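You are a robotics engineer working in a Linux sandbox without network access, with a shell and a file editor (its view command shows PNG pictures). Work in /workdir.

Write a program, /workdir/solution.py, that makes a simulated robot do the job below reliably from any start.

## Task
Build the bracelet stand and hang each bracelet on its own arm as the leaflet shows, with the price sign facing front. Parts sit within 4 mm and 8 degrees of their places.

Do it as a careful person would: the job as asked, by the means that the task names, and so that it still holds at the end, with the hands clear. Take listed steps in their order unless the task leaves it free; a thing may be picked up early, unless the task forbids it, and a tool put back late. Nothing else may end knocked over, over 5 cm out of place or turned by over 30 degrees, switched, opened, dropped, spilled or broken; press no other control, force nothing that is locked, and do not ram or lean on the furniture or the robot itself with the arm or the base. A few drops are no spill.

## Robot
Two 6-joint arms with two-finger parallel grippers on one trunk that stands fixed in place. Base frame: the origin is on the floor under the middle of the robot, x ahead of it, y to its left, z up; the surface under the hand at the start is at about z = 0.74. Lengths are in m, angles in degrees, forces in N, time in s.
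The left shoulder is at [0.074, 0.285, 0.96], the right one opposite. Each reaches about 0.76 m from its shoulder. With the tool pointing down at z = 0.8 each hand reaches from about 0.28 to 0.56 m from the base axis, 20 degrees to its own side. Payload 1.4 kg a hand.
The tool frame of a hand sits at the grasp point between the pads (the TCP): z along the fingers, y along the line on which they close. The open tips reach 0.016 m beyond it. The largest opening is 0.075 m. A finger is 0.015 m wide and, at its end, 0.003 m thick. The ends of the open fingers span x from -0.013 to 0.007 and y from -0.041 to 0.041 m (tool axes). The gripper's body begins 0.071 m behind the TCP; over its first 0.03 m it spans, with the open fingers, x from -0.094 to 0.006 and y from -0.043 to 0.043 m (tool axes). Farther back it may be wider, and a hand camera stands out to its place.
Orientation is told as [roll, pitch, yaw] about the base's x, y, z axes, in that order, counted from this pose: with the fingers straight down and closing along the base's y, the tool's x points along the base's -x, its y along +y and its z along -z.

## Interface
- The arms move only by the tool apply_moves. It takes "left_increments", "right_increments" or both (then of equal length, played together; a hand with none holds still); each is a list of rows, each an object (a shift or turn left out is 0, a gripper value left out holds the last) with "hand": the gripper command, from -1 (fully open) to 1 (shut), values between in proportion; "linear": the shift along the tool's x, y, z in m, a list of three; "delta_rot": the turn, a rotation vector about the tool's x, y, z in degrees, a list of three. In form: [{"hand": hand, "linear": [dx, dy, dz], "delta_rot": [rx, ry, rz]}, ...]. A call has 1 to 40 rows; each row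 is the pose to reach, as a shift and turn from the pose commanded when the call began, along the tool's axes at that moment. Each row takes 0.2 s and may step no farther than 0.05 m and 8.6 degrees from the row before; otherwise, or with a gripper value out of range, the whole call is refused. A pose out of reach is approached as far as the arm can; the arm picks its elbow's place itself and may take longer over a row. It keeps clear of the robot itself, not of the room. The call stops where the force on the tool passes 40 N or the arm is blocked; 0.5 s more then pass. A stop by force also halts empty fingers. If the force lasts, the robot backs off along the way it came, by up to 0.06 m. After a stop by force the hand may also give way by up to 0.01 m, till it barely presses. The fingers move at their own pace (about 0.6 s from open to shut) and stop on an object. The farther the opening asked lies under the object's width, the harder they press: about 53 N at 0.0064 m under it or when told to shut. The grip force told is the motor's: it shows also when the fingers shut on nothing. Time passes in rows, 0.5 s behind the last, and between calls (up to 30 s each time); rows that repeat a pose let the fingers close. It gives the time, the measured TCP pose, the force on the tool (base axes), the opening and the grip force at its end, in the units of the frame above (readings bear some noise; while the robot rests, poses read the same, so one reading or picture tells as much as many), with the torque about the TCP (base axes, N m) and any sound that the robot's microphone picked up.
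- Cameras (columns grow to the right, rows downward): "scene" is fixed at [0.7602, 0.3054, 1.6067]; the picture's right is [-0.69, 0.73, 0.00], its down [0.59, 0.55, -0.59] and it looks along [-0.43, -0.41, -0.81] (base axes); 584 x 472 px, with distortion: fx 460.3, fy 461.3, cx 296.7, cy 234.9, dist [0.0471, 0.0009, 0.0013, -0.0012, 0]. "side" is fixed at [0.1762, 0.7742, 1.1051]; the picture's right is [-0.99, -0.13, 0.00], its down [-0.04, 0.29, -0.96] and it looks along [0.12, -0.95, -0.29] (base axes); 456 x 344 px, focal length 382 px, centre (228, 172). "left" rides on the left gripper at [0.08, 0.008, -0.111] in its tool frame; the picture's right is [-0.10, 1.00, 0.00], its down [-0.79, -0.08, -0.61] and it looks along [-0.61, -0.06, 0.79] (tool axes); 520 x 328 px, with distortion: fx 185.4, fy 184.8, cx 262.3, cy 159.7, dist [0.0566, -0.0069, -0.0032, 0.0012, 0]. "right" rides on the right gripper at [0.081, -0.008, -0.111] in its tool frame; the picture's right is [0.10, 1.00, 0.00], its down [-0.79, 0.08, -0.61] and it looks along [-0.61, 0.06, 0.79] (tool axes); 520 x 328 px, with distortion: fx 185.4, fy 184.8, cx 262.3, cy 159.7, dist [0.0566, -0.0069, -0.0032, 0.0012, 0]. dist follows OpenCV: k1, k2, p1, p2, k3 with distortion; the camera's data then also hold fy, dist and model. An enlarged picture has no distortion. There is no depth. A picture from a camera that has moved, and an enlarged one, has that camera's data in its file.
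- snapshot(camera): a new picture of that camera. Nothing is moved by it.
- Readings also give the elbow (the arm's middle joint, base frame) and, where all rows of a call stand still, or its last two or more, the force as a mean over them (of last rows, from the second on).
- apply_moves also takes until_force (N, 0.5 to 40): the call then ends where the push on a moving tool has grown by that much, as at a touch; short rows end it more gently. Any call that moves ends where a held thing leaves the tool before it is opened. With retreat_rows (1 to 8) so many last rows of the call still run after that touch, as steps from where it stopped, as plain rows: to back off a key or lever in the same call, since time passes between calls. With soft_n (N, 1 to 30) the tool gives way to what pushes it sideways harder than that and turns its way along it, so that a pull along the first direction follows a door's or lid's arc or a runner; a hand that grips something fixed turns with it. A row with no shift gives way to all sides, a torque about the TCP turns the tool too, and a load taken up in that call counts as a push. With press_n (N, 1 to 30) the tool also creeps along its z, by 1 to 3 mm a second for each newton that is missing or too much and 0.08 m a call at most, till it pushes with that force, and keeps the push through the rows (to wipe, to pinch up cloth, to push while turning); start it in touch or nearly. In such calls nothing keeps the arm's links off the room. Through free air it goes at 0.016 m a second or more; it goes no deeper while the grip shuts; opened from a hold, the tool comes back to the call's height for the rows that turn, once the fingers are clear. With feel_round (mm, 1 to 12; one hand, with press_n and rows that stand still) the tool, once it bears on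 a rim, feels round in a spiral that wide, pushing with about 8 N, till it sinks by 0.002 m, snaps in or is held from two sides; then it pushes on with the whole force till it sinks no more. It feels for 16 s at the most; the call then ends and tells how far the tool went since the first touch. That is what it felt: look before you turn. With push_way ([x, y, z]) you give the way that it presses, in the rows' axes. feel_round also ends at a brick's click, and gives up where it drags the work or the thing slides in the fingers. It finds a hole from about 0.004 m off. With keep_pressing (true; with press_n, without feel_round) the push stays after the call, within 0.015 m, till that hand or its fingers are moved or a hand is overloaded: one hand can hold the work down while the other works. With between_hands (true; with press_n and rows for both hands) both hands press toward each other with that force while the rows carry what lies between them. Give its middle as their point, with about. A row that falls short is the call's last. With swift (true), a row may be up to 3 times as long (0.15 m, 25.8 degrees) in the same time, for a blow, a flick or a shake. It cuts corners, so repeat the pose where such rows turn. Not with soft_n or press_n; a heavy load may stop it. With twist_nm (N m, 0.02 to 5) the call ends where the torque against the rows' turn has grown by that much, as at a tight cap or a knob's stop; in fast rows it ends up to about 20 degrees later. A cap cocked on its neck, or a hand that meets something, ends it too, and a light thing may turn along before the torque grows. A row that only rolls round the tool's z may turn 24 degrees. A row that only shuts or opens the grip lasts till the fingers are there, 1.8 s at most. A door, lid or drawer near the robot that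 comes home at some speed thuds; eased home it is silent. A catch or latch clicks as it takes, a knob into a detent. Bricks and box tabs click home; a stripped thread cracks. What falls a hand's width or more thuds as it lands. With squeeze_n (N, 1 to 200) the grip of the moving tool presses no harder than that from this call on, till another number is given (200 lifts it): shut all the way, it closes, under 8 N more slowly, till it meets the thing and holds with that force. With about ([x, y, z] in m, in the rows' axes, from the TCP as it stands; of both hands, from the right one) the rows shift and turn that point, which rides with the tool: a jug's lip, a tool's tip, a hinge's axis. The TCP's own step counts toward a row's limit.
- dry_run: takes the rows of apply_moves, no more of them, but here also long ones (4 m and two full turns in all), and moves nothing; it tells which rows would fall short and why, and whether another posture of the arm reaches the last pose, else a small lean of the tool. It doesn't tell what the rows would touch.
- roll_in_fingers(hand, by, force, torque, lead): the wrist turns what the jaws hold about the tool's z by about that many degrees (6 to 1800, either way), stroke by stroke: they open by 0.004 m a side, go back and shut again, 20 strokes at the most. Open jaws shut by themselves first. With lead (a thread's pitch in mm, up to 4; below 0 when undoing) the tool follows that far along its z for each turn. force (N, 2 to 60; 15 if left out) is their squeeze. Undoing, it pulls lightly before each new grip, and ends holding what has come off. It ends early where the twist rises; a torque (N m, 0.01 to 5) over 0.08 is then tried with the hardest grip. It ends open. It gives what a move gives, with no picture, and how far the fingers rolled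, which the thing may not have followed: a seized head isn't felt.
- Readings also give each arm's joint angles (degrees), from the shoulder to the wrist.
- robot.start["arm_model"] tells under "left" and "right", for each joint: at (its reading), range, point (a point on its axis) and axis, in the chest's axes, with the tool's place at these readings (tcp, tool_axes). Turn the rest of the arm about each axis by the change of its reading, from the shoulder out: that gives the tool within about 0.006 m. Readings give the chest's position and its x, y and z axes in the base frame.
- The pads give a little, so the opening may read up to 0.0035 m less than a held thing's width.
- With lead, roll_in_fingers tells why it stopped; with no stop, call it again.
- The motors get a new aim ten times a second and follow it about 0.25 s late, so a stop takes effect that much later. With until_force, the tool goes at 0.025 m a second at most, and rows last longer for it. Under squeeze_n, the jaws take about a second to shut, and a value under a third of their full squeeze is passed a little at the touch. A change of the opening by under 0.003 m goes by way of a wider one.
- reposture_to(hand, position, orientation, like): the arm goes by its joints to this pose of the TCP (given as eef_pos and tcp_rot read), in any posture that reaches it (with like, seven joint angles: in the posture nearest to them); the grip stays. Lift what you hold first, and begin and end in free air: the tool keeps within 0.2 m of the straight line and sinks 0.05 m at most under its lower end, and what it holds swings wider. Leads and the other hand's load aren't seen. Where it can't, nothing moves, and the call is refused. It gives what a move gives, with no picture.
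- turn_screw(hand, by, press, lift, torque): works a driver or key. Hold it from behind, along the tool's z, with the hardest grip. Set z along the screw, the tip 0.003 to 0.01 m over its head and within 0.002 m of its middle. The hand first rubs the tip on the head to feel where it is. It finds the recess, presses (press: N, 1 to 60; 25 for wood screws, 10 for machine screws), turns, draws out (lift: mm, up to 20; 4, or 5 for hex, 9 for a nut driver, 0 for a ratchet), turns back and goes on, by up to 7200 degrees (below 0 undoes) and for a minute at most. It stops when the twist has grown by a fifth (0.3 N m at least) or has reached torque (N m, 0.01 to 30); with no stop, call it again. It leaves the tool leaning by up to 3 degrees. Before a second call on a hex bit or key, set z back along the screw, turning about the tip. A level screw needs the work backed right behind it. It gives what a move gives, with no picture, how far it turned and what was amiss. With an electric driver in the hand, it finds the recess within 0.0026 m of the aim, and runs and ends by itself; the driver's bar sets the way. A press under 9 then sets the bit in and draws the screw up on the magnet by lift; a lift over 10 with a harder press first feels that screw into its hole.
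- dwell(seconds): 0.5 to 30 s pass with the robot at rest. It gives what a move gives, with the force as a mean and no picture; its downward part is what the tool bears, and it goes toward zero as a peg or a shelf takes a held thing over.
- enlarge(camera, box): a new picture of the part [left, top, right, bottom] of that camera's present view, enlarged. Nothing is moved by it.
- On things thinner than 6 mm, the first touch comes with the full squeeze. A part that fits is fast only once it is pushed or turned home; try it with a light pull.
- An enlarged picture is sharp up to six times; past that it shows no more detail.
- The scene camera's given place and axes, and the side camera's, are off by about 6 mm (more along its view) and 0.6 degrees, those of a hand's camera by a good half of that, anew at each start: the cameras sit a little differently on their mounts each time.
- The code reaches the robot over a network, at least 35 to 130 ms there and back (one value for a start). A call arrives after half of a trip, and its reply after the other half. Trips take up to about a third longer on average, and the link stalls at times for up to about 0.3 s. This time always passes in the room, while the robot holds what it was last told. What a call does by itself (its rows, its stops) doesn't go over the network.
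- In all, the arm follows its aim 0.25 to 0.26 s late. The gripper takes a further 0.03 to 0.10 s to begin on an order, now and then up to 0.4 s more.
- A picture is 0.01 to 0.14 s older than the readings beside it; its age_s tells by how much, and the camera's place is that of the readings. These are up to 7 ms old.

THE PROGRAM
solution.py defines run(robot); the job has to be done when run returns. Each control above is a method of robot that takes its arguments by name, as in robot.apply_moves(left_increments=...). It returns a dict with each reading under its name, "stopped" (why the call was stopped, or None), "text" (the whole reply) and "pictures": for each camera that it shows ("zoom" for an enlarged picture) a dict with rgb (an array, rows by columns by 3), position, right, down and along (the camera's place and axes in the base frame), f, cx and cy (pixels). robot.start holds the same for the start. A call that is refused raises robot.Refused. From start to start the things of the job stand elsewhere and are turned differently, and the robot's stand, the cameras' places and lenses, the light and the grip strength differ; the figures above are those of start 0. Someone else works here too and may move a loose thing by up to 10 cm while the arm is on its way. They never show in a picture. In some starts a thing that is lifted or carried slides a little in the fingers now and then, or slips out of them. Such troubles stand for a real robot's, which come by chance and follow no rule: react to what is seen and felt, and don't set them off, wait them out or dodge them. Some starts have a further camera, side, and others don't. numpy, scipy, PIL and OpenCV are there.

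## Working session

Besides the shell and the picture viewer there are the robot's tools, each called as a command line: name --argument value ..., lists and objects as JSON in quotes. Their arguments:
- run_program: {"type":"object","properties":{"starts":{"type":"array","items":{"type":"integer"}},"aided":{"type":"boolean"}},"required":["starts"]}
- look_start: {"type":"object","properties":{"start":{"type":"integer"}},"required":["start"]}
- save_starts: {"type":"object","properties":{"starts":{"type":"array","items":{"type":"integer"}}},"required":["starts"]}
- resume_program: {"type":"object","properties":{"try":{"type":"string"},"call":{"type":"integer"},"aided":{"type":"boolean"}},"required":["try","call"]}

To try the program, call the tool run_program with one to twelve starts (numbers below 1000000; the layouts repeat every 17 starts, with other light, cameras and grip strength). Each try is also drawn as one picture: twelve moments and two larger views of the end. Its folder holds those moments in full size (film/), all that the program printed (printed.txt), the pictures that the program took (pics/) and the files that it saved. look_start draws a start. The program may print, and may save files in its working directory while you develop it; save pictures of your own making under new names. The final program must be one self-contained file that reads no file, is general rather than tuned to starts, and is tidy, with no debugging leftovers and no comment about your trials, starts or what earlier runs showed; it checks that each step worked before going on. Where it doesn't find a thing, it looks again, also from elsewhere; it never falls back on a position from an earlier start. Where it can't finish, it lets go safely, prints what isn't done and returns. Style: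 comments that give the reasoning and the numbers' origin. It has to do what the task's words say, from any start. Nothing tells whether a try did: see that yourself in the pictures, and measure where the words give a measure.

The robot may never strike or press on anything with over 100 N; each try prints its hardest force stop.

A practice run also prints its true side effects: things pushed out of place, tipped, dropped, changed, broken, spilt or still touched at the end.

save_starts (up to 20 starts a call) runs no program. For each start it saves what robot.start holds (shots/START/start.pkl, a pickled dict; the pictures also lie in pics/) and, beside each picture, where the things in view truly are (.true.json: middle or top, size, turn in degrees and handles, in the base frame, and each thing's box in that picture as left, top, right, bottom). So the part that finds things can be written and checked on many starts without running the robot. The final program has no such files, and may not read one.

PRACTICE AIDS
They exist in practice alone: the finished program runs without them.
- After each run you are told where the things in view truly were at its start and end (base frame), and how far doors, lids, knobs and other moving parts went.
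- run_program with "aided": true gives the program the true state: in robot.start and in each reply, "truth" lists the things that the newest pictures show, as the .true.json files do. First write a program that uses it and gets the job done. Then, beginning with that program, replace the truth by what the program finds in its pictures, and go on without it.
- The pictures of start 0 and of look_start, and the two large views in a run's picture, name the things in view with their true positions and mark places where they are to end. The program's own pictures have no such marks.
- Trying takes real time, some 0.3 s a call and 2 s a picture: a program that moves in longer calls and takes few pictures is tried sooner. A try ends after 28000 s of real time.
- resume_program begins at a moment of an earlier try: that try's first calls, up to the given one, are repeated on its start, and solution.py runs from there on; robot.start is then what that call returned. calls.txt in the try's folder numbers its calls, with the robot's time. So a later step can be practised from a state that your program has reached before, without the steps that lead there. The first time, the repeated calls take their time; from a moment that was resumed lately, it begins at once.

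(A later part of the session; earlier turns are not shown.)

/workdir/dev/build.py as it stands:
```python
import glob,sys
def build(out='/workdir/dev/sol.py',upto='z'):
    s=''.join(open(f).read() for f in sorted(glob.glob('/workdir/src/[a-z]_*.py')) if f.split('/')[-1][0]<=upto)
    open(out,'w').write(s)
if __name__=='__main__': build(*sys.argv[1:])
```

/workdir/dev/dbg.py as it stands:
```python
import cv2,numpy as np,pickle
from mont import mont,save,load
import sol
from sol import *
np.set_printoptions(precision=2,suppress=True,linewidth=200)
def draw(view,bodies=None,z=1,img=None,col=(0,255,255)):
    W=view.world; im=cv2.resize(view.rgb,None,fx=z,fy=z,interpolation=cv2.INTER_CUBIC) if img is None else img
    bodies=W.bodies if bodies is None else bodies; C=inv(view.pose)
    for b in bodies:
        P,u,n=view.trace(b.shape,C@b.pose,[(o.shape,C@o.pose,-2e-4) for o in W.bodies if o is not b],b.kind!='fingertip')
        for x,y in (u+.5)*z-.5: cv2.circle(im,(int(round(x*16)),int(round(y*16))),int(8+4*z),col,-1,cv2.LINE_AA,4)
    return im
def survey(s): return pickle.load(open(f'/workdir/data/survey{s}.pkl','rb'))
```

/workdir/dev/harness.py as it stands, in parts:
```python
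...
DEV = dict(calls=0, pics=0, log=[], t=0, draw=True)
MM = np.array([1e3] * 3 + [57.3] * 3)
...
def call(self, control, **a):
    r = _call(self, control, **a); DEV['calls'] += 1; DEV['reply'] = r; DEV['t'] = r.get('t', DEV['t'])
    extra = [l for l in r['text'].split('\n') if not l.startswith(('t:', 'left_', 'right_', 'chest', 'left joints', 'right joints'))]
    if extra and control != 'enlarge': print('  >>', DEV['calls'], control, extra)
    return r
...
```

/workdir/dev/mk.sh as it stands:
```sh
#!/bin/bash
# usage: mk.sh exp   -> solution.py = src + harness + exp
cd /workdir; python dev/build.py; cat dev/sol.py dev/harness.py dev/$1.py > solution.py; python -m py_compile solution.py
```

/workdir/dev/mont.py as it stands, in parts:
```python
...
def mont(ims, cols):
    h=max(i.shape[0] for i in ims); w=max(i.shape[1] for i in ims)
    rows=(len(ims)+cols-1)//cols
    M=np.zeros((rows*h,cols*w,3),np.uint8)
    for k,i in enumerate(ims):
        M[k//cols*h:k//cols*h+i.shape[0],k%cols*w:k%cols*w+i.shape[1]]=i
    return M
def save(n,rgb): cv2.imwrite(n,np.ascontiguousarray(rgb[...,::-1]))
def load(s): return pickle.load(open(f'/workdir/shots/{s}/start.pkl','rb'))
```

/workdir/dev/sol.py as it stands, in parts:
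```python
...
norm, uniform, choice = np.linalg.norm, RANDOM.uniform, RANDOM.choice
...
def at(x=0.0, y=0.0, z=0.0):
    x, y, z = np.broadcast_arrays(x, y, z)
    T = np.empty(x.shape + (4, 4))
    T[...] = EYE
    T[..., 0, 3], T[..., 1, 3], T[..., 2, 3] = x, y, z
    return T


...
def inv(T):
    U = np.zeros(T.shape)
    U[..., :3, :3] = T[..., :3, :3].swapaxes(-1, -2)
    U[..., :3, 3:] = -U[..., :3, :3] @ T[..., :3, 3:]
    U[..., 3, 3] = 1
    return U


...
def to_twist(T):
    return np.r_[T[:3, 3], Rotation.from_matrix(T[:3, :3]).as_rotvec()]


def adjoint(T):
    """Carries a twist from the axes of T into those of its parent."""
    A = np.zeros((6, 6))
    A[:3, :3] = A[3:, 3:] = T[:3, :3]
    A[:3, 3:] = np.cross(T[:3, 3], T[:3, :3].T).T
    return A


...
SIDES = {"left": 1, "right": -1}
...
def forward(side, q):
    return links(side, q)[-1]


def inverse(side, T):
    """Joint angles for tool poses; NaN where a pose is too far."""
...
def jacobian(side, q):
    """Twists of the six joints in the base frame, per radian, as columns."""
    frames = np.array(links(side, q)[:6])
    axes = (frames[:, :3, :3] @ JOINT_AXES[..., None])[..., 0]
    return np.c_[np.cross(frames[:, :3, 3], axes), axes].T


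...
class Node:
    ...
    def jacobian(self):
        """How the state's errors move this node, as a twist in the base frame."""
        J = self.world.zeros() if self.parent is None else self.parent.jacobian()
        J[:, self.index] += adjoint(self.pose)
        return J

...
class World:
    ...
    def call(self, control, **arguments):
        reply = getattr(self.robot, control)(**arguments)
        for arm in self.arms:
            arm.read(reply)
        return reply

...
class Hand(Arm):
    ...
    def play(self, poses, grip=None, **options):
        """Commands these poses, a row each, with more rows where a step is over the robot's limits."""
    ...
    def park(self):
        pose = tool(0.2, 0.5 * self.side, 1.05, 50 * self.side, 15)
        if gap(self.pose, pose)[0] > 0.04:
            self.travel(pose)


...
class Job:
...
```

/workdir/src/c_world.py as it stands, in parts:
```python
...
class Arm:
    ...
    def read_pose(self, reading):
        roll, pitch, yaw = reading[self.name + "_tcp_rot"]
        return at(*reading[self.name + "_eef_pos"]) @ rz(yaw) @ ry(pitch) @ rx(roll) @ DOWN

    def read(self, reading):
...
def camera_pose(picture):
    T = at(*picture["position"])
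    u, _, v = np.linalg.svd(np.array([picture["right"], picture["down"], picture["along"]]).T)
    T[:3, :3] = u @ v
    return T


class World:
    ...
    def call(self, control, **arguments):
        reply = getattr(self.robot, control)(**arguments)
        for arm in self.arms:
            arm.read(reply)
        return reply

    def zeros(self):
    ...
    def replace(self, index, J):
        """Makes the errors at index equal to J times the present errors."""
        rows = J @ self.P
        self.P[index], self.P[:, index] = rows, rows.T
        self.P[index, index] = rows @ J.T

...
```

run_program --starts '[3]'

```text
start 3: the program crashed; ended at 3 s after 2 calls; force stops 0; side effects: none; picture: runs/012_start3/film.png
truly, at the start (base frame, m): stand base middle [0.349, -0.124, 0.753], turned -96.0 degrees; short post middle [0.666, -0.324, 0.785], turned -137.0 degrees; linen bracelet bar middle [0.399, 0.131, 0.756], turned -90.0 degrees; medium post middle [0.469, -0.301, 0.818], turned -97.0 degrees; linen bracelet bar middle [0.451, 0.212, 0.756], turned 92.0 degrees; tall post middle [0.451, -0.44, 0.846], turned -97.0 degrees; linen bracelet bar middle [0.517, 0.218, 0.756], turned -88.0 degrees; red stone bracelet middle [0.258, -0.402, 0.786], turned -87.0 degrees; orange stone bracelet middle [0.268, 0.095, 0.786], turned -80.0 degrees; green stone bracelet middle [0.259, 0.149, 0.786], turned -80.0 degrees; black stone bracelet middle [0.253, -0.292, 0.786], turned -87.0 degrees; blue stone bracelet middle [0.255, -0.347, 0.786], turned -87.0 degrees; pink stone bracelet middle [0.278, 0.038, 0.786], turned -80.0 degrees; bracelet price sign middle [0.398, -0.322, 0.779], turned -97.0 degrees; ring cone middle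 [0.595, -0.289, 0.776], turned -142.0 degrees; bracelet holder middle [0.268, 0.094, 0.754], turned -80.0 degrees
truly, at the end (base frame, m): stand base middle [0.349, -0.124, 0.753], turned -96.0 degrees; short post middle [0.666, -0.324, 0.785], turned -137.0 degrees; linen bracelet bar middle [0.399, 0.131, 0.756], turned -90.0 degrees; medium post middle [0.469, -0.301, 0.818], turned -97.0 degrees; linen bracelet bar middle [0.451, 0.212, 0.756], turned 92.0 degrees; tall post middle [0.451, -0.44, 0.846], turned -97.0 degrees; linen bracelet bar middle [0.517, 0.218, 0.756], turned -88.0 degrees; red stone bracelet middle [0.258, -0.402, 0.786], turned -87.0 degrees; orange stone bracelet middle [0.268, 0.095, 0.786], turned -80.0 degrees; green stone bracelet middle [0.259, 0.149, 0.786], turned -80.0 degrees; black stone bracelet middle [0.253, -0.292, 0.786], turned -87.0 degrees; blue stone bracelet middle [0.255, -0.347, 0.786], turned -87.0 degrees; pink stone bracelet middle [0.278, 0.038, 0.786], turned -80.0 degrees; bracelet price sign middle [0.398, -0.322, 0.779], turned -97.0 degrees; ring cone middle [0.595, -0.289, 0.776], turned -142.0 degrees; bracelet holder middle [0.255, -0.349, 0.754], turned -87.0 degrees
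Traceback (most recent call last):
  File "solution.py", line 1630, in run
    job=Job(robot); W=job.world; job.prepare(); job.take_stock(); checkpoint(job)
                                 ~~~~~~~~~~~^^
  File "solution.py", line 1504, in prepare
    view = picture(world, hand.name, cube(hand.pose, (0.01, 0.05, 0.018)))
  File "solution.py", line 1347, in picture
    reply = world.call("enlarge", camera=name, box=[int(round(x)) for x in (*low, *high)])
  File "solution.py", line 1600, in call
    r = _call(self, control, **a); DEV['calls'] += 1; DEV['reply'] = r; DEV['t'] = r.get('t', DEV['t'])
  File "solution.py", line 688, in call
    arm.read(reply)
    ~~~~~~~~^^^^^^^
  File "solution.py", line 615, in read
    q = inverse(self.side, self.read_pose(reading))
                           ~~~~~~~~~~~~~~^^^^^^^^^
  File "solution.py", line 611, in read_pose
    roll, pitch, yaw = reading[self.name + "_tcp_rot"]
                       ~~~~~~~^^^^^^^^^^^^^^^^^^^^^^^^
KeyError: 'left_tcp_rot'
```

```bash
cd /workdir; python - <<'E'
p='src/c_world.py'; s=open(p).read()
s=s.replace('''        for arm in self.arms:
            arm.read(reply)
''','''        for arm in self.arms:
            if arm.name + "_eef_pos" in reply:
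                arm.read(reply)
''')
open(p,'w').write(s)
p='dev/harness.py'; s=open(p).read()
s=s.replace('''    if extra and control''','''    if control == 'enlarge' and a['camera'] in SIDES:
        h = self.cameras[a['camera']].parent
        M = DEV.setdefault(('mount', h.name), inv(h.read_pose(self.robot.start)) @ camera_pose(self.lenses[h.name]))
        d = to_twist(inv(forward(h.side, h.q)) @ camera_pose(r['pictures']['zoom']) @ inv(M)) * MM
        if norm(d[:3]) > .35: print('  creep', d)
    if extra and control''')
open(p,'w').write(s)
E
dev/mk.sh exp1
```

```text
(no output)
```

run_program --starts '[3]'

```text
start 3: the program ran to its end; ended at 201 s after 110 calls; force stops 0; side effects: none; picture: runs/013_start3/film.png
truly, at the start (base frame, m): stand base middle [0.349, -0.124, 0.753], turned -96.0 degrees; short post middle [0.666, -0.324, 0.785], turned -137.0 degrees; linen bracelet bar middle [0.399, 0.131, 0.756], turned -90.0 degrees; medium post middle [0.469, -0.301, 0.818], turned -97.0 degrees; linen bracelet bar middle [0.451, 0.212, 0.756], turned 92.0 degrees; tall post middle [0.451, -0.44, 0.846], turned -97.0 degrees; linen bracelet bar middle [0.517, 0.218, 0.756], turned -88.0 degrees; red stone bracelet middle [0.258, -0.402, 0.786], turned -87.0 degrees; orange stone bracelet middle [0.268, 0.095, 0.786], turned -80.0 degrees; green stone bracelet middle [0.259, 0.149, 0.786], turned -80.0 degrees; black stone bracelet middle [0.253, -0.292, 0.786], turned -87.0 degrees; blue stone bracelet middle [0.255, -0.347, 0.786], turned -87.0 degrees; pink stone bracelet middle [0.278, 0.038, 0.786], turned -80.0 degrees; bracelet price sign middle [0.398, -0.322, 0.779], turned -97.0 degrees; ring cone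 middle [0.595, -0.289, 0.776], turned -142.0 degrees; bracelet holder middle [0.268, 0.094, 0.754], turned -80.0 degrees
truly, at the end (base frame, m): stand base middle [0.349, -0.124, 0.753], turned -96.0 degrees; short post middle [0.666, -0.324, 0.785], turned -137.0 degrees; linen bracelet bar middle [0.399, 0.131, 0.756], turned -90.0 degrees; medium post middle [0.379, -0.127, 0.82], turned -95.0 degrees; linen bracelet bar middle [0.451, 0.212, 0.756], turned 92.0 degrees; tall post middle [0.451, -0.44, 0.846], turned -97.0 degrees; linen bracelet bar middle [0.517, 0.218, 0.756], turned -88.0 degrees; red stone bracelet middle [0.258, -0.402, 0.786], turned -87.0 degrees; orange stone bracelet middle [0.268, 0.095, 0.786], turned -80.0 degrees; green stone bracelet middle [0.259, 0.149, 0.786], turned -80.0 degrees; black stone bracelet middle [0.253, -0.292, 0.786], turned -87.0 degrees; blue stone bracelet middle [0.255, -0.347, 0.786], turned -87.0 degrees; pink stone bracelet middle [0.278, 0.038, 0.786], turned -80.0 degrees; bracelet price sign middle [0.398, -0.322, 0.779], turned -97.0 degrees; ring cone middle [0.595, -0.289, 0.776], turned -142.0 degrees; bracelet holder middle [0.268, 0.094, 0.754], turned -80.0 degrees
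ue 0.84/208 moved 0.1/0.1; base True 0.90/318 moved 0.1/0.0
  creep [ 0.26 -0.36 -0.12  0.02 -0.04  0.04]
  p18 c82 right f958 medium post True 0.98/195 moved 0.3/0.1; base None 1.00/11 moved 0.3/0.1
  p19 c83 side f2835 medium post True 1.00/98 moved 0.5/0.0; base True 0.91/212 moved 0.5/0.0
err [ 1.34 -3.01 -1.53 -0.5  -0.25  0.01] sig [0.15 0.14 0.16 0.09 0.11 0.14]
  settle 5 calls, left 2.03 mm 0.25 deg
  p20 c89 scene f3025 medium post True 0.82/211 moved 0.5/0.1; base True 0.89/311 moved 0.1/0.0
  p21 c90 right f914 medium post True 0.99/173 moved 0.1/0.1; base True 0.96/47 moved 0.2/0.1
  p22 c91 side f2835 medium post True 0.97/96 moved 0.1/0.0; base True 0.92/213 moved 0.1/0.0
err [-1.    2.3  -0.41  0.31  0.04 -0.14] sig [0.12 0.12 0.13 0.08 0.1  0.12]
checkpoint 91 t 178.3
after 8N [ 0.52 -1.85 -1.08 -0.44 -0.24  0.59] [-1.2   0.4  11.6  -0.14  0.04 -0.09]
  p23 c93 scene f3025 medium post True 0.80/156 moved 2.0/0.3; base True 0.90/288 moved 0.1/0.0
  p24 c94 right f919 medium post True 1.00/129 moved 0.1/0.0; base None 0.00/0 moved 0.1/0.0
  p25 c95 side f2835 medium post True 0.99/78 moved 0.4/0.0; base True 0.93/204 moved 0.1/0.0
seen [-0.2   0.13 -0.2  -0.14 -0.12  0.49]
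after 22N [ 3.39 -5.66 -3.28 -0.42 -0.27  0.14] [ 1.4   0.2  18.1  -0.1   0.   -0.01]
  p26 c97 scene f3025 medium post False 0.00/0 moved 0.0/0.0; base True 0.89/292 moved 0.0/0.0
  creep [-0.85  0.11 -0.4  -0.07 -0.11  0.06]
  p27 c98 right f954 medium post True 1.00/142 moved 0.1/0.0; base None 0.00/0 moved 0.1/0.0
  p28 c99 side f2835 medium post True 0.97/67 moved 1.8/0.2; base True 0.93/204 moved 0.2/0.0
seen [ 4.76 -4.53 -3.06 -0.35 -0.33 -0.09]
after pull [ 0.01  3.71  4.11  1.66  0.71 -0.38] [-0.9   0.3  -3.5  -0.02  0.18 -0.04]
  p29 c101 scene f3025 medium post False 0.00/0 moved 0.1/0.0; base True 0.90/288 moved 0.1/0.0
  creep [-0.03 -0.51 -0.83 -0.02 -0.07  0.01]
  p30 c102 right f921 medium post True 0.99/155 moved 0.1/0.0; base True 0.72/25 moved 0.6/0.1
  p31 c103 side f2835 medium post True 0.80/75 moved 0.7/0.1; base True 0.90/213 moved 0.5/0.0
seen [-0.21  2.91  3.82  1.55  0.7  -0.26]
  p32 c108 scene f3025 medium post False 0.00/0 moved 0.1/0.0; base True 0.90/284 moved 0.1/0.0
  creep [ 0.54 -0.3  -0.41  0.02  0.04 -0.02]
  p33 c109 right f997 medium post True 0.97/119 moved 0.6/0.1; base None 0.00/0 moved 0.6/0.1
  p34 c110 side f2835 medium post True 0.98/107 moved 0.4/0.0; base True 0.92/206 moved 0.2/0.0
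end [-0.91  1.48  0.48 -0.57 -0.55  0.18]
```

```bash
cd /workdir; head -75 runs/013_start3/printed.txt; cat > dev/dm.py <<'E'
import sys,cv2,glob
from mont import mont,save
d=glob.glob(f'/workdir/runs/{sys.argv[1]}*')[0]; cols=int(sys.argv[2]); ims=[]
for a in sys.argv[3:]:
    r=list(map(int,a.split('-')))
    for i in range(r[0],r[-1]+1):
        im=cv2.imread(f'{d}/dbg/{i:03d}.jpg')
        if im is not None:
            k=min(1560/cols/im.shape[1],1560/cols*.63/im.shape[0]); ims.append(cv2.resize(im[...,::-1],None,fx=k,fy=k,interpolation=cv2.INTER_AREA))
save('/workdir/v/a.png',mont(ims,cols))
E
cd dev; cat mont.py; python dm.py 013 3 3-5 20-25
```

```text
  creep [ 0.19 -0.27  0.29 -0.03 -0.01  0.01]
  creep [ 0.03 -0.18  0.3  -0.02 -0.05  0.02]
  creep [ 0.34  0.44 -0.01 -0.07 -0.05  0.07]
  creep [ 0.4   0.66  0.09 -0.06 -0.04  0.02]
  creep [-0.12  0.48  0.09  0.02 -0.05 -0.12]
  creep [-0.01  0.69  0.14  0.01  0.04  0.01]
  creep [-0.08  0.7   0.17 -0.03  0.    0.1 ]
  creep [ 0.03 -0.06  0.34 -0.05 -0.04 -0.  ]
base 0.99 [ 0.35 -0.12  0.74]
rack 0.89 [ 0.46 -0.37  0.74]
tall post 0.95 [ 0.46 -0.44  0.75]
medium post 0.89 [ 0.47 -0.3   0.75]
leaflet 0.92 [0.61 0.05 0.74]
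carton 0.96 [ 0.77 -0.53  0.74]
bar 1 0.96 [0.52 0.22 0.76]
bar 2 0.95 [0.46 0.21 0.76]
bar 3 0.97 [0.4  0.13 0.76]
pink 0.81 [0.28 0.04 0.79]
blue 0.79 [ 0.26 -0.35  0.79]
black 0.81 [ 0.26 -0.29  0.79]
green 0.81 [0.26 0.15 0.79]
orange 0.8 [0.27 0.1  0.79]
red 0.84 [ 0.26 -0.4   0.79]
sign 0.84 [ 0.4  -0.32  0.75]
short post 0.88 [ 0.67 -0.33  0.74]
cone 0.9 [ 0.6  -0.29  0.74]
checkpoint 36 t 88.9
right 0.007427360395215429 [0.05 0.   0.09]
  creep [-0.66  0.07  0.08 -0.   -0.05  0.14]
  p3 c38 right f242 medium post True 0.92/191 moved 3.2/0.2
  p4 c40 right f340 medium post True 0.99/151 moved 2.9/0.5
  settle 5 calls, left 0.96 mm 0.25 deg
  p5 c46 right f324 medium post True 0.98/154 moved 0.9/0.1
  settle 5 calls, left 1.54 mm 0.29 deg
  creep [-0.11 -0.21 -0.7  -0.01  0.03  0.04]
  p6 c54 right f280 medium post True 0.94/152 moved 1.7/0.8
width 0.0232 57.0
checkpoint 55 t 142.5
  creep [ 0.53  0.09 -0.36 -0.01 -0.02  0.01]
  p7 c56 right f191 medium post True 0.99/94 moved 1.9/0.6; base True 1.00/259 moved 3.4/0.4
  p8 c57 scene f2992 medium post True 0.83/199 moved 2.8/0.8; base True 0.90/331 moved 2.8/0.4
  creep [ 0.52  0.05 -0.37 -0.   -0.03  0.03]
  p9 c58 right f924 medium post True 0.99/145 moved 0.6/0.6; base True 1.00/75 moved 0.7/0.1
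  p10 c59 side f2835 medium post True 0.98/101 moved 4.4/0.2; base True 0.92/210 moved 4.6/0.2
  settle 5 calls, left 4.26 mm 0.72 deg
  p11 c65 scene f3025 medium post True 0.83/208 moved 0.7/0.1; base True 0.88/312 moved 0.4/0.0
  p12 c66 right f914 medium post True 0.98/165 moved 0.2/0.2; base True 0.94/53 moved 0.3/0.2
  p13 c67 side f2835 medium post True 0.98/97 moved 2.0/0.1; base True 0.92/217 moved 2.0/0.1
err [-3.12  3.24  2.03  0.55  0.4   0.07] sig [0.15 0.15 0.18 0.11 0.13 0.17]
  settle 5 calls, left 1.92 mm 0.38 deg
  p14 c73 scene f3025 medium post True 0.87/209 moved 2.1/0.4; base True 0.89/316 moved 0.2/0.0
  p15 c74 right f931 medium post True 0.98/178 moved 0.2/0.2; base True 0.95/39 moved 0.6/0.1
  p16 c75 side f2835 medium post True 0.97/97 moved 0.8/0.0; base True 0.93/214 moved 0.8/0.1
err [ 0.88 -0.28 -0.19  0.07 -0.25 -0.04] sig [0.14 0.15 0.16 0.1  0.12 0.15]
  settle 5 calls, left 3.58 mm 0.55 deg
  p17 c81 scene f3025 medium post True 0.84/208 moved 0.1/0.1; base True 0.90/318 moved 0.1/0.0
  creep [ 0.26 -0.36 -0.12  0.02 -0.04  0.04]
  p18 c82 right f958 medium post True 0.98/195 moved 0.3/0.1; base None 1.00/11 moved 0.3/0.1
  p19 c83 side f2835 medium post True 1.00/98 moved 0.5/0.0; base True 0.91/212 moved 0.5/0.0
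err [ 1.34 -3.01 -1.53 -0.5  -0.25  0.01] sig [0.15 0.14 0.16 0.09 0.11 0.14]
  settle 5 calls, left 2.03 mm 0.25 deg
  p20 c89 scene f3025 medium post True 0.82/211 moved 0.5/0.1; base True 0.89/311 moved 0.1/0.0
  p21 c90 right f914 medium post True 0.99/173 moved 0.1/0.1; base True 0.96/47 moved 0.2/0.1
  p22 c91 side f2835 medium post True 0.97/96 moved 0.1/0.0; base True 0.92/213 moved 0.1/0.0
err [-1.    2.3  -0.41  0.31  0.04 -0.14] sig [0.12 0.12 0.13 0.08 0.1  0.12]
checkpoint 91 t 178.3
after 8N [ 0.52 -1.85 -1.08 -0.44 -0.24  0.59] [-1.2   0.4  11.6  -0.14  0.04 -0.09]
  p23 c93 scene f3025 medium post True 0.80/156 moved 2.0/0.3; base True 0.90/288 moved 0.1/0.0
  p24 c94 right f919 medium post True 1.00/129 moved 0.1/0.0; base None 0.00/0 moved 0.1/0.0
  p25 c95 side f2835 medium post True 0.99/78 moved 0.4/0.0; base True 0.93/204 moved 0.1/0.0
seen [-0.2   0.13 -0.2  -0.14 -0.12  0.49]
after 22N [ 3.39 -5.66 -3.28 -0.42 -0.27  0.14] [ 1.4   0.2  18.1  -0.1   0.   -0.01]
  p26 c97 scene f3025 medium post False 0.00/0 moved 0.0/0.0; base True 0.89/292 moved 0.0/0.0
  creep [-0.85  0.11 -0.4  -0.07 -0.11  0.06]
  p27 c98 right f954 medium post True 1.00/142 moved 0.1/0.0; base None 0.00/0 moved 0.1/0.0
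import pickle, cv2, numpy as np, sys
def mont(ims, cols):
    h=max(i.shape[0] for i in ims); w=max(i.shape[1] for i in ims)
    rows=(len(ims)+cols-1)//cols
    M=np.zeros((rows*h,cols*w,3),np.uint8)
    for k,i in enumerate(ims):
        M[k//cols*h:k//cols*h+i.shape[0],k%cols*w:k%cols*w+i.shape[1]]=i
    return M
def save(n,rgb): cv2.imwrite(n,np.ascontiguousarray(rgb[...,::-1]))
def load(s): return pickle.load(open(f'/workdir/shots/{s}/start.pkl','rb'))
```

View /workdir/v/a.png

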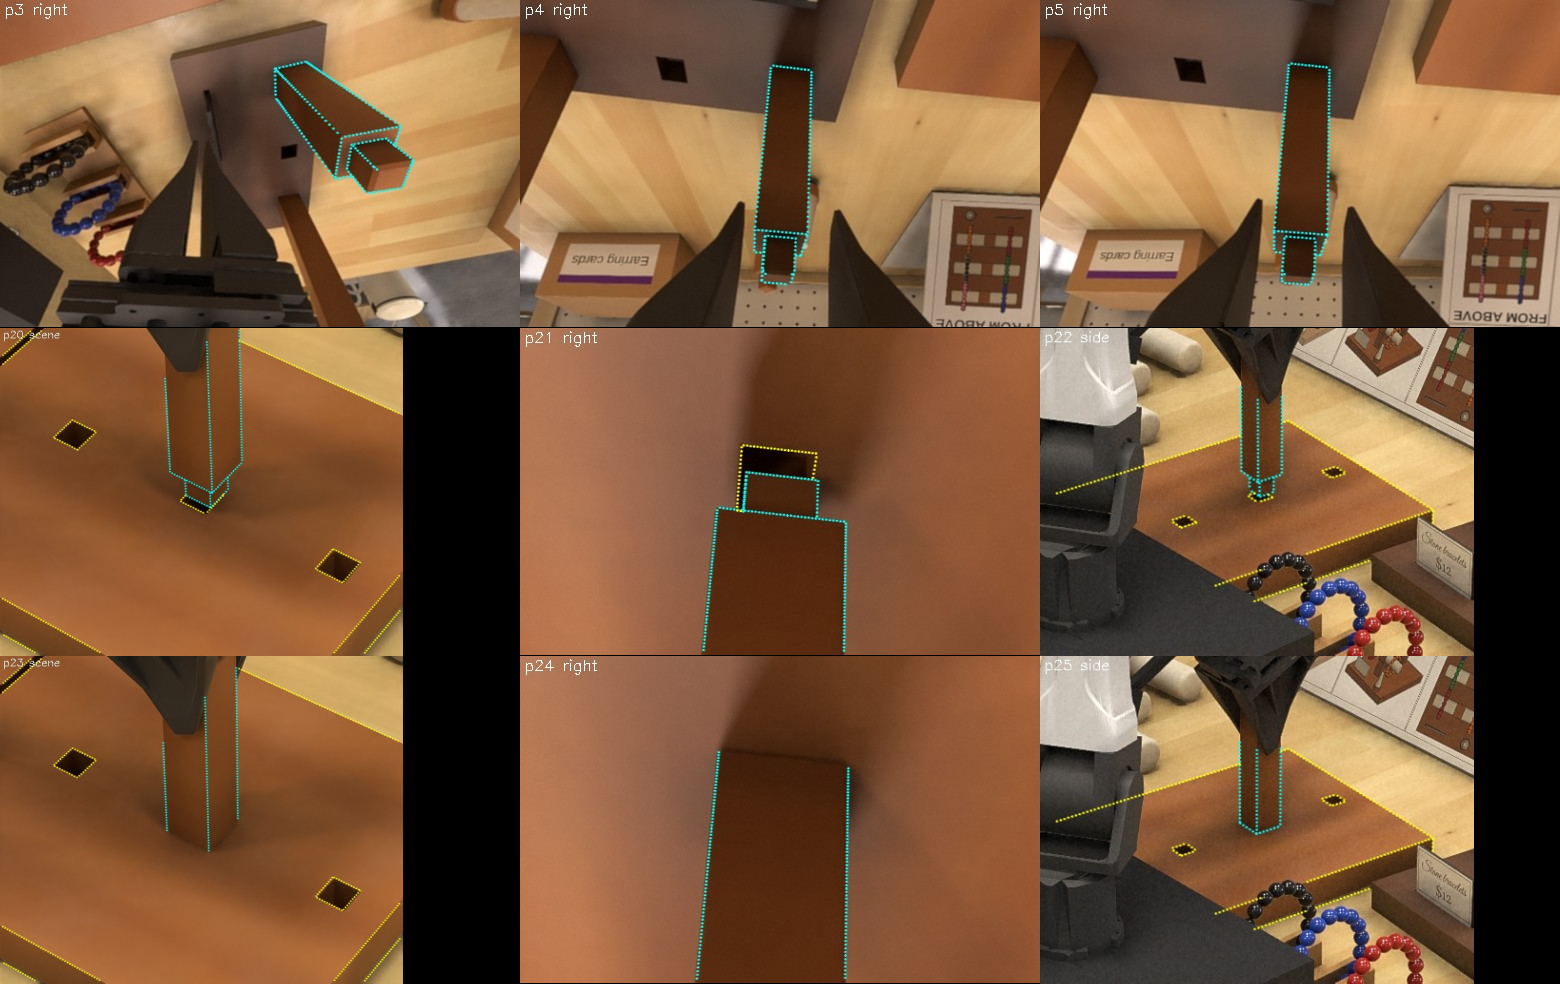

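```bash
cd /workdir/dev; cat > t21.py <<'E'
from dbg import *
import sys,glob
L=pickle.load(open(glob.glob(f'../runs/{sys.argv[1]}*/log.pkl')[0],'rb'))
X=[];Y=[];last=None
for i,(side,c,q,w,way,held) in enumerate(L):
    J=adjoint(at(*-forward(side,q)[:3,3]))@jacobian(side,q); tau=-J.T@w
    X.append(c-q);Y.append(tau)
    if i>=int(sys.argv[2]): print(i,int(held),'way',''.join('+-'[int(x<0)] for x in way),'lead',c-q,'dq',q-last,'tau',tau)
    last=q
X=np.array(X);Y=np.array(Y)
for j in range(6):
    k=np.polyfit(X[:,j],Y[:,j],1); print(j,k,np.std(Y[:,j]-np.polyval(k,X[:,j])))
E
python t21.py 013 16
```

```text
16 0 way ++-+++ lead [ 0.28  1.14 -1.28  0.62  0.7   0.76] dq [ 37.14  25.23 -26.38   1.25   0.16  37.54] tau [ 0.2  -0.3  -0.79 -0.54 -0.06 -0.04]
17 0 way --+-++ lead [-0.38 -0.97  0.3  -0.43  0.69  1.05] dq [-11.9  -10.02   7.6   -6.4    1.53  53.08] tau [ 0.03 -0.16  0.46  0.53  0.02  0.  ]
18 0 way --++-- lead [-0.39 -1.01  0.95  0.55 -0.74 -0.85] dq [-17.64  -9.95  13.39   7.33  -0.53 -32.6 ] tau [ 0.04  0.11  0.22  0.11 -0.04 -0.03]
19 0 way -----+ lead [-0.45 -0.92 -1.12 -0.96 -0.81  0.85] dq [-73.49  -7.47  -3.52  -6.38  -2.58  17.24] tau [-0.08 -0.35 -0.43 -0.1   0.02  0.02]
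20 0 way +++-++ lead [ 0.54  1.03  0.66 -0.54  0.73  1.13] dq [ 50.62  24.6   21.6  -31.53   4.07 110.63] tau [ 0.37  0.2   0.28  0.08 -0.15 -0.03]
21 0 way ++---- lead [ 0.34  0.92 -0.76 -1.63 -0.44 -0.89] dq [   7.37   -1.3    -4.55  -20.05    3.11 -102.15] tau [ 0.02 -0.17 -0.57 -0.39  0.   -0.03]
22 0 way -++-++ lead [-0.46  1.01  0.87 -0.81  0.73  0.61] dq [-0.8   1.04  0.11 -3.15  0.46  1.08] tau [-0.37  0.31  0.16 -0.06  0.1   0.04]
23 0 way -++++- lead [-0.45  0.9   0.85  1.16  0.59 -1.1 ] dq [-0.02  0.19  0.23  0.55  0.13 -0.68] tau [-0.13  0.32  0.1  -0.04  0.09 -0.07]
24 0 way --++-- lead [-0.43 -1.    0.56  1.28 -0.76 -0.95] dq [-0.02 -0.1   0.28  0.49 -0.14 -0.35] tau [ 0.09  0.14  0.47  0.33 -0.06  0.01]
25 0 way +--+-+ lead [ 0.26 -1.04 -1.12  0.7  -0.77  0.82] dq [ 0.41 -0.06 -0.05  0.7  -0.31  0.3 ] tau [ 0.2  -0.37 -0.73 -0.42 -0.12  0.08]
26 0 way -----+ lead [-0.53 -0.99 -1.29 -0.8  -0.74  0.54] dq [-0.31 -0.05 -0.2  -0.93 -0.04  0.48] tau [ 0.39 -0.62 -0.64 -0.24 -0.17  0.06]
27 0 way -+---- lead [-0.5   1.31 -1.39 -1.11 -0.52 -0.88] dq [-0.56  4.79 -0.61 -4.26 -0.33 -1.03] tau [-0.18 -0.32 -0.9  -0.58  0.08 -0.03]
28 0 way ++--++ lead [ 0.25  1.48 -1.37 -0.95  0.91  0.76] dq [ 0.35  0.23 -0.13 -0.48  0.24  0.21] tau [ 0.28 -0.41 -1.03 -0.64 -0.09  0.04]
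29 0 way ++++++ lead [0.22 1.17 0.47 0.87 0.85 0.84] dq [0.02 0.48 0.23 0.34 0.38 0.14] tau [ 0.05 -0.11 -0.22 -0.13 -0.03  0.  ]
30 0 way ---+-+ lead [-0.47 -1.22 -1.32  0.92 -0.68  0.63] dq [-0.36 -0.17 -0.25  0.12 -0.22  0.3 ] tau [ 0.18 -0.15 -0.07  0.05 -0.09  0.04]
31 0 way +-++-- lead [ 0.22 -1.28  0.39  0.9  -0.53 -1.07] dq [ 0.36 -0.16  0.24  0.07 -0.31 -0.39] tau [-0.17  0.12  0.54  0.39  0.09 -0.06]
32 0 way +-++-- lead [ 0.16 -1.2   0.28  0.94 -0.57 -0.94] dq [ 0.06 -0.08  0.12 -0.04  0.04 -0.13] tau [ 0.18  0.61  1.33  0.81 -0.11 -0.04]
33 1 way +--+-- lead [ 0.23 -1.51 -1.77  0.96 -0.4  -0.63] dq [-0.01 -3.02 -3.95  7.54 -0.17 -0.44] tau [ 0.29 -0.55 -0.47 -0.08 -0.11  0.02]
34 1 way +-+-++ lead [ 0.47 -1.42  1.07 -1.29  0.96  0.63] dq [31.23 -6.16  6.02  4.86 12.79 28.77] tau [ 0.14  0.14  0.52  0.35 -0.07  0.02]
35 1 way +++-++ lead [ 0.29  0.78  0.98 -1.61  0.92  0.37] dq [ 0.93  0.87  2.93 -3.21  0.67  0.3 ] tau [ 0.07  0.88  0.8   0.15 -0.06  0.01]
36 1 way ------ lead [-0.37 -1.41 -1.32 -1.21 -0.41 -0.65] dq [-0.58 -0.48 -0.66 -0.72 -0.35 -0.59] tau [-0.12 -0.38 -0.16  0.03  0.1  -0.04]
37 1 way +-++-- lead [ 0.29 -1.15  0.78  0.65 -0.39 -0.65] dq [ 0.4  -0.25  0.76  1.05 -0.03 -0.02] tau [ 0.09  0.17  0.77  0.57 -0.04 -0.1 ]
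38 1 way ++---- lead [ 0.31  0.97 -1.36 -1.47 -0.33 -0.67] dq [-0.01  0.15 -0.27 -0.4  -0.06  0.02] tau [ 0.51 -0.72 -1.07 -0.52 -0.2   0.1 ]
39 1 way ++--+- lead [ 0.25  1.14 -1.36 -0.89  1.14 -0.67] dq [ 0.06  0.01 -0.04 -0.83  0.18 -0.  ] tau [ 0.06 -0.13 -0.39 -0.28 -0.02  0.03]
40 1 way -+++-- lead [-0.45  1.17  0.37  0.95 -0.48 -0.65] dq [-0.31  0.04  0.79  0.41 -0.14 -0.03] tau [-0.14  0.36  0.18 -0.02  0.02 -0.04]
41 1 way -+-+-- lead [-0.45  0.93 -1.15  0.28 -0.53 -0.62] dq [-0.07  0.25 -0.75  0.97 -0.02 -0.03] tau [ 0.11  0.02 -0.52 -0.44 -0.06  0.05]
42 1 way --+--+ lead [-0.35 -1.32  0.7  -1.62 -0.27  0.52] dq [-0.1  -0.12  0.   -0.27 -0.26  0.24] tau [ 0.01 -0.08  0.49  0.45 -0.01 -0.05]
43 1 way +-+-++ lead [ 0.25 -1.47  0.74 -1.23  0.91  0.66] dq [ 0.43 -0.02  0.29 -1.13  0.75  0.  ] tau [-0.15 -0.11  0.58  0.49  0.11 -0.05]
44 1 way --++-+ lead [-0.37 -1.4   0.68  0.59 -0.5   0.75] dq [-0.33 -0.23  0.1   0.42 -0.31  0.05] tau [ 0.06 -0.27  0.21  0.31  0.   -0.02]
45 1 way ------ lead [-0.42 -1.44 -1.08 -1.41 -0.91 -1.02] dq [-0.07  0.05 -0.25 -0.23  0.09  0.  ] tau [-0.24 -0.88 -0.89 -0.28  0.18 -0.02]
46 1 way --+--- lead [-0.31 -1.39  0.66 -0.79 -0.76 -0.66] dq [-0.11 -0.05  0.21 -0.81 -0.55 -0.73] tau [-0.19  0.19  0.64  0.4   0.06 -0.04]
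47 1 way +--+++ lead [ 0.24 -1.37 -1.1   1.11  0.78  0.69] dq [ 0.37 -0.02 -0.11  0.45  0.6   0.78] tau [ 0.1  -0.19  0.11  0.19 -0.01 -0.04]
48 1 way ++++-- lead [ 0.2   1.02  0.39  0.85 -0.56 -0.86] dq [ 0.03  0.01  0.36  0.78 -0.65 -0.22] tau [-0.06  0.43  0.46  0.15  0.   -0.04]
49 1 way -+--+- lead [-0.31  0.98 -1.27 -1.45  1.12 -0.94] dq [-0.34  0.14 -0.22  0.06  0.17 -0.13] tau [-0.25 -0.6  -0.81 -0.37  0.17  0.03]
50 1 way ----+- lead [-0.33 -1.19 -1.41 -1.22  0.9  -1.01] dq [-0.03 -0.34  0.01 -0.94  0.48 -0.  ] tau [ 0.23 -0.53 -0.33 -0.02 -0.05  0.01]
51 1 way -+-+-- lead [-0.36  1.22 -1.52  0.69 -0.35 -0.86] dq [ 0.03  0.04 -0.04  0.73 -0.75 -0.15] tau [-0.1  -0.34 -0.74 -0.42  0.05  0.04]
52 1 way -+--++ lead [-0.31  0.86 -1.4  -1.35  1.07  0.72] dq [-0.05  0.61 -0.22 -0.37  0.36  0.41] tau [-0.09 -0.2  -0.6  -0.4   0.05  0.05]
53 1 way --+-++ lead [-0.34 -1.52  0.56 -0.98  0.96  0.59] dq [ 0.03 -0.12  0.06 -0.49  0.28  0.15] tau [-0.3  -0.24  0.21  0.27  0.17 -0.  ]
54 1 way --++-- lead [-0.31 -1.78  0.71  1.15 -0.59 -0.94] dq [-0.03 -0.06  0.03  0.25 -0.19 -0.41] tau [-0.54  0.23  0.87  0.62  0.26 -0.16]
55 1 way -++--- lead [-0.39  2.64  2.41  1.65 -1.56 -0.39] dq [ 0.06  2.19  2.7  -4.37 -0.65 -0.63] tau [-0.24  3.72  2.74  0.33 -0.28 -0.  ]
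56 1 way +-+-++ lead [ 0.14  4.04  3.86  7.41 -2.22  0.72] dq [ 0.36 -0.66  1.46 -0.48  0.23  0.77] tau [ 0.19  6.09  5.26  1.2  -0.67  0.07]
57 1 way +-+-++ lead [ 0.1  -2.57 -1.26 -2.76  1.61  0.42] dq [ 0.14 -1.19  0.36 -1.32  0.81  0.34] tau [-0.21 -1.4  -1.34 -0.51  0.28 -0.03]
58 1 way -+-+-- lead [-0.52  5.09  3.29  7.38 -3.74 -0.94] dq [-0.17  2.37 -2.43  3.02 -0.82 -0.51] tau [ 0.05  6.87  5.04  0.85 -0.61  0.02]
59 1 way -+-+-- lead [-0.24  0.49 -0.37  0.82 -0.86 -0.76] dq [-0.23  0.37 -1.03  0.32  0.25 -0.19] tau [ 0.32  0.15 -0.12 -0.11 -0.18 -0.03]
60 1 way -+-+-- lead [-0.22  0.5  -0.37  0.83 -0.63 -0.73] dq [-0.02 -0.01 -0.   -0.01 -0.23 -0.03] tau [ 0.24  0.28  0.23  0.08 -0.18  0.  ]
61 0 way +--+++ lead [ 0.44 -1.61 -1.24  1.24  0.92  1.07] dq [ 1.98 -5.81 -1.36  7.23  0.99  1.72] tau [ 0.23 -0.47 -0.41 -0.08 -0.07  0.04]
0 [0.23 0.02] 0.19137590897389473
1 [0.6  0.23] 0.9728275728947242
2 [0.82 0.29] 0.5501476879733561
3 [0.12 0.02] 0.3397589035817594
4 [ 0.09 -0.01] 0.1364466987981316
5 [ 0.02 -0.  ] 0.04588399818882608
```

```bash
cd /workdir; cat > dev/exp2.py <<'E'
def run(robot):
    DEV['robot']=robot
    job=Job(robot); W=job.world; h=W.arms[1]
    q0=np.array([25.,0,110,25,15,30]); c=inverse(h.side,h.command)
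    out=[]
    def go(path,tag,wait=0):
        h.play(forward(h.side,np.array(path))); rec=[tag,np.array(path[-1]),h.q.copy(),h.wrench.copy()]
        if wait: W.call('dwell',seconds=wait); rec.append(h.q.copy())
        out.append(rec); print(tag,'cmd',path[-1]-q0,'q',rec[2]-q0,'lead',path[-1]-rec[2],*(['creep',rec[4]-rec[2]] if wait else []))
    W.arms[0].park()
    go(np.linspace(c,q0-3,20),'start',1); go(np.linspace(q0-3,q0,10),'up',1)
    cur=0
    for d in [.2]*4+[-.3]*12+[.3]*12:
        cur+=d; go([q0+cur]*2,'stair')
    for rows in (1,4,12):
        for k in range(4):
            new=cur+(-3.2 if k%2==0 else 3.2); go(list(q0+np.linspace(cur,new,rows+1)[1:,None])+[q0+new]*2,f'rev{rows}',1); cur=new
    cur=q0+cur; s=np.array([1,1,1,-1,1,-1.])
    for k in range(10):
        t=q0+uniform(-.5,.5,6)
        go(list(np.linspace(cur,t-4*s,4)[1:])+[t-4*s]*2+list(t-s*np.array([2.5,1.5,1,.7,.45,.25,.1,0,0,0])[:,None]),'uni',1 if k<4 else 0); cur=t
    pickle.dump(out,open('log.pkl','wb'))
E
dev/mk.sh exp2
```

```text
(no output)
```

run_program --starts '[3]'

```text
start 3: the program ran to its end; ended at 136 s after 71 calls; force stops 0; side effects: none; picture: runs/014_start3/film.png
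truly, at the start (base frame, m): stand base middle [0.349, -0.124, 0.753], turned -96.0 degrees; short post middle [0.666, -0.324, 0.785], turned -137.0 degrees; linen bracelet bar middle [0.399, 0.131, 0.756], turned -90.0 degrees; medium post middle [0.469, -0.301, 0.818], turned -97.0 degrees; linen bracelet bar middle [0.451, 0.212, 0.756], turned 92.0 degrees; tall post middle [0.451, -0.44, 0.846], turned -97.0 degrees; linen bracelet bar middle [0.517, 0.218, 0.756], turned -88.0 degrees; red stone bracelet middle [0.258, -0.402, 0.786], turned -87.0 degrees; orange stone bracelet middle [0.268, 0.095, 0.786], turned -80.0 degrees; green stone bracelet middle [0.259, 0.149, 0.786], turned -80.0 degrees; black stone bracelet middle [0.253, -0.292, 0.786], turned -87.0 degrees; blue stone bracelet middle [0.255, -0.347, 0.786], turned -87.0 degrees; pink stone bracelet middle [0.278, 0.038, 0.786], turned -80.0 degrees; bracelet price sign middle [0.398, -0.322, 0.779], turned -97.0 degrees; ring cone middle [0.595, -0.289, 0.776], turned -142.0 degrees; bracelet holder middle [0.268, 0.094, 0.754], turned -80.0 degrees
truly, at the end (base frame, m): stand base middle [0.349, -0.124, 0.753], turned -96.0 degrees; short post middle [0.666, -0.324, 0.785], turned -137.0 degrees; linen bracelet bar middle [0.399, 0.131, 0.756], turned -90.0 degrees; medium post middle [0.469, -0.301, 0.818], turned -97.0 degrees; linen bracelet bar middle [0.451, 0.212, 0.756], turned 92.0 degrees; tall post middle [0.451, -0.44, 0.846], turned -97.0 degrees; linen bracelet bar middle [0.517, 0.218, 0.756], turned -88.0 degrees; red stone bracelet middle [0.258, -0.402, 0.786], turned -87.0 degrees; orange stone bracelet middle [0.268, 0.095, 0.786], turned -80.0 degrees; green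 stone bracelet middle [0.259, 0.149, 0.786], turned -80.0 degrees; black stone bracelet middle [0.253, -0.292, 0.786], turned -87.0 degrees; blue stone bracelet middle [0.255, -0.347, 0.786], turned -87.0 degrees; pink stone bracelet middle [0.278, 0.038, 0.786], turned -80.0 degrees; bracelet price sign middle [0.398, -0.322, 0.779], turned -97.0 degrees; ring cone middle [0.595, -0.289, 0.776], turned -142.0 degrees; parts block middle [0.426, -0.371, 0.752], turned -97.0 degrees
0.84 0.92 0.89 0.77 0.66] creep [ 0.01 -0.01  0.08 -0.07  0.01  0.01]
rev4 cmd [-2.4 -2.4 -2.4 -2.4 -2.4 -2.4] q [-1.86 -1.16 -1.44 -1.07 -1.47 -1.51] lead [-0.54 -1.24 -0.96 -1.33 -0.93 -0.89] creep [-0.01  0.01 -0.1   0.09 -0.01 -0.  ]
rev4 cmd [0.8 0.8 0.8 0.8 0.8 0.8] q [ 0.33 -0.53  0.22 -0.18 -0.02 -0.03] lead [0.47 1.33 0.58 0.98 0.82 0.83] creep [ 0.01  0.04  0.05 -0.06  0.03 -0.05]
rev12 cmd [-2.4 -2.4 -2.4 -2.4 -2.4 -2.4] q [-1.89 -1.16 -0.96 -1.31 -1.69 -1.73] lead [-0.51 -1.24 -1.44 -1.09 -0.71 -0.67] creep [ 0.   -0.05  0.01 -0.08  0.03  0.01]
rev12 cmd [0.8 0.8 0.8 0.8 0.8 0.8] q [ 0.47 -0.12 -0.41  0.06 -0.07  0.17] lead [0.33 0.92 1.21 0.74 0.87 0.63] creep [-0.02  0.02  0.    0.06 -0.06  0.04]
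rev12 cmd [-2.4 -2.4 -2.4 -2.4 -2.4 -2.4] q [-2.05 -1.44 -1.08 -1.43 -1.91 -1.5 ] lead [-0.35 -0.96 -1.32 -0.97 -0.49 -0.9 ] creep [ 0.05 -0.03 -0.02 -0.02  0.16  0.05]
rev12 cmd [0.8 0.8 0.8 0.8 0.8 0.8] q [ 0.47  0.07 -0.27 -0.25  0.3   0.05] lead [0.33 0.73 1.07 1.05 0.5  0.75] creep [-0.    0.05 -0.05  0.12 -0.03 -0.01]
uni cmd [ 0.14 -0.23 -0.46 -0.48  0.31  0.41] q [-0.12 -0.89 -1.38  0.44 -0.32  1.28] lead [ 0.26  0.66  0.92 -0.93  0.64 -0.87] creep [ 0.02 -0.01  0.05 -0.04  0.02  0.02]
uni cmd [ 0.11  0.23  0.04  0.44  0.32 -0.5 ] q [-0.17 -0.58 -1.05  1.86 -0.26  0.52] lead [ 0.28  0.81  1.1  -1.43  0.58 -1.02] creep [-0.02 -0.03  0.08 -0.07 -0.09 -0.09]
uni cmd [ 0.36 -0.47  0.23 -0.32  0.36  0.04] q [-0.03 -1.57 -0.81  0.97 -0.48  1.08] lead [ 0.39  1.11  1.04 -1.29  0.85 -1.04] creep [0.07 0.02 0.02 0.03 0.14 0.07]
uni cmd [-0.2  -0.08 -0.47 -0.38  0.17  0.15] q [-0.77 -0.91 -1.76  0.88 -0.69  0.96] lead [ 0.57  0.83  1.29 -1.26  0.86 -0.81] creep [0.07 0.04 0.03 0.   0.13 0.06]
uni cmd [ 0.12 -0.12  0.5   0.48  0.19  0.15] q [ 0.01 -0.87 -0.46  1.77 -0.28  1.36] lead [ 0.1   0.76  0.96 -1.29  0.47 -1.21]
uni cmd [ 0.19 -0.11 -0.36  0.22  0.03 -0.19] q [-0.2  -0.85 -1.43  1.46 -0.69  0.7 ] lead [ 0.39  0.74  1.06 -1.23  0.72 -0.89]
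uni cmd [-0.01  0.39  0.43 -0.14  0.07 -0.18] q [-0.43 -0.51 -0.58  1.03 -0.7   0.85] lead [ 0.41  0.9   1.02 -1.18  0.78 -1.02]
uni cmd [ 0.09 -0.16 -0.11  0.39 -0.27  0.12] q [-0.38 -1.04 -1.31  1.74 -0.99  1.03] lead [ 0.47  0.87  1.2  -1.35  0.71 -0.9 ]
uni cmd [-0.42  0.33  0.29 -0.26  0.38 -0.44] q [-0.98 -0.76 -0.36  0.69 -0.74  0.33] lead [ 0.56  1.09  0.64 -0.95  1.12 -0.77]
uni cmd [-0.16 -0.35 -0.05  0.3  -0.27 -0.45] q [-0.58 -1.44 -0.82  1.33 -0.98  0.48] lead [ 0.42  1.09  0.77 -1.03  0.71 -0.93]
```

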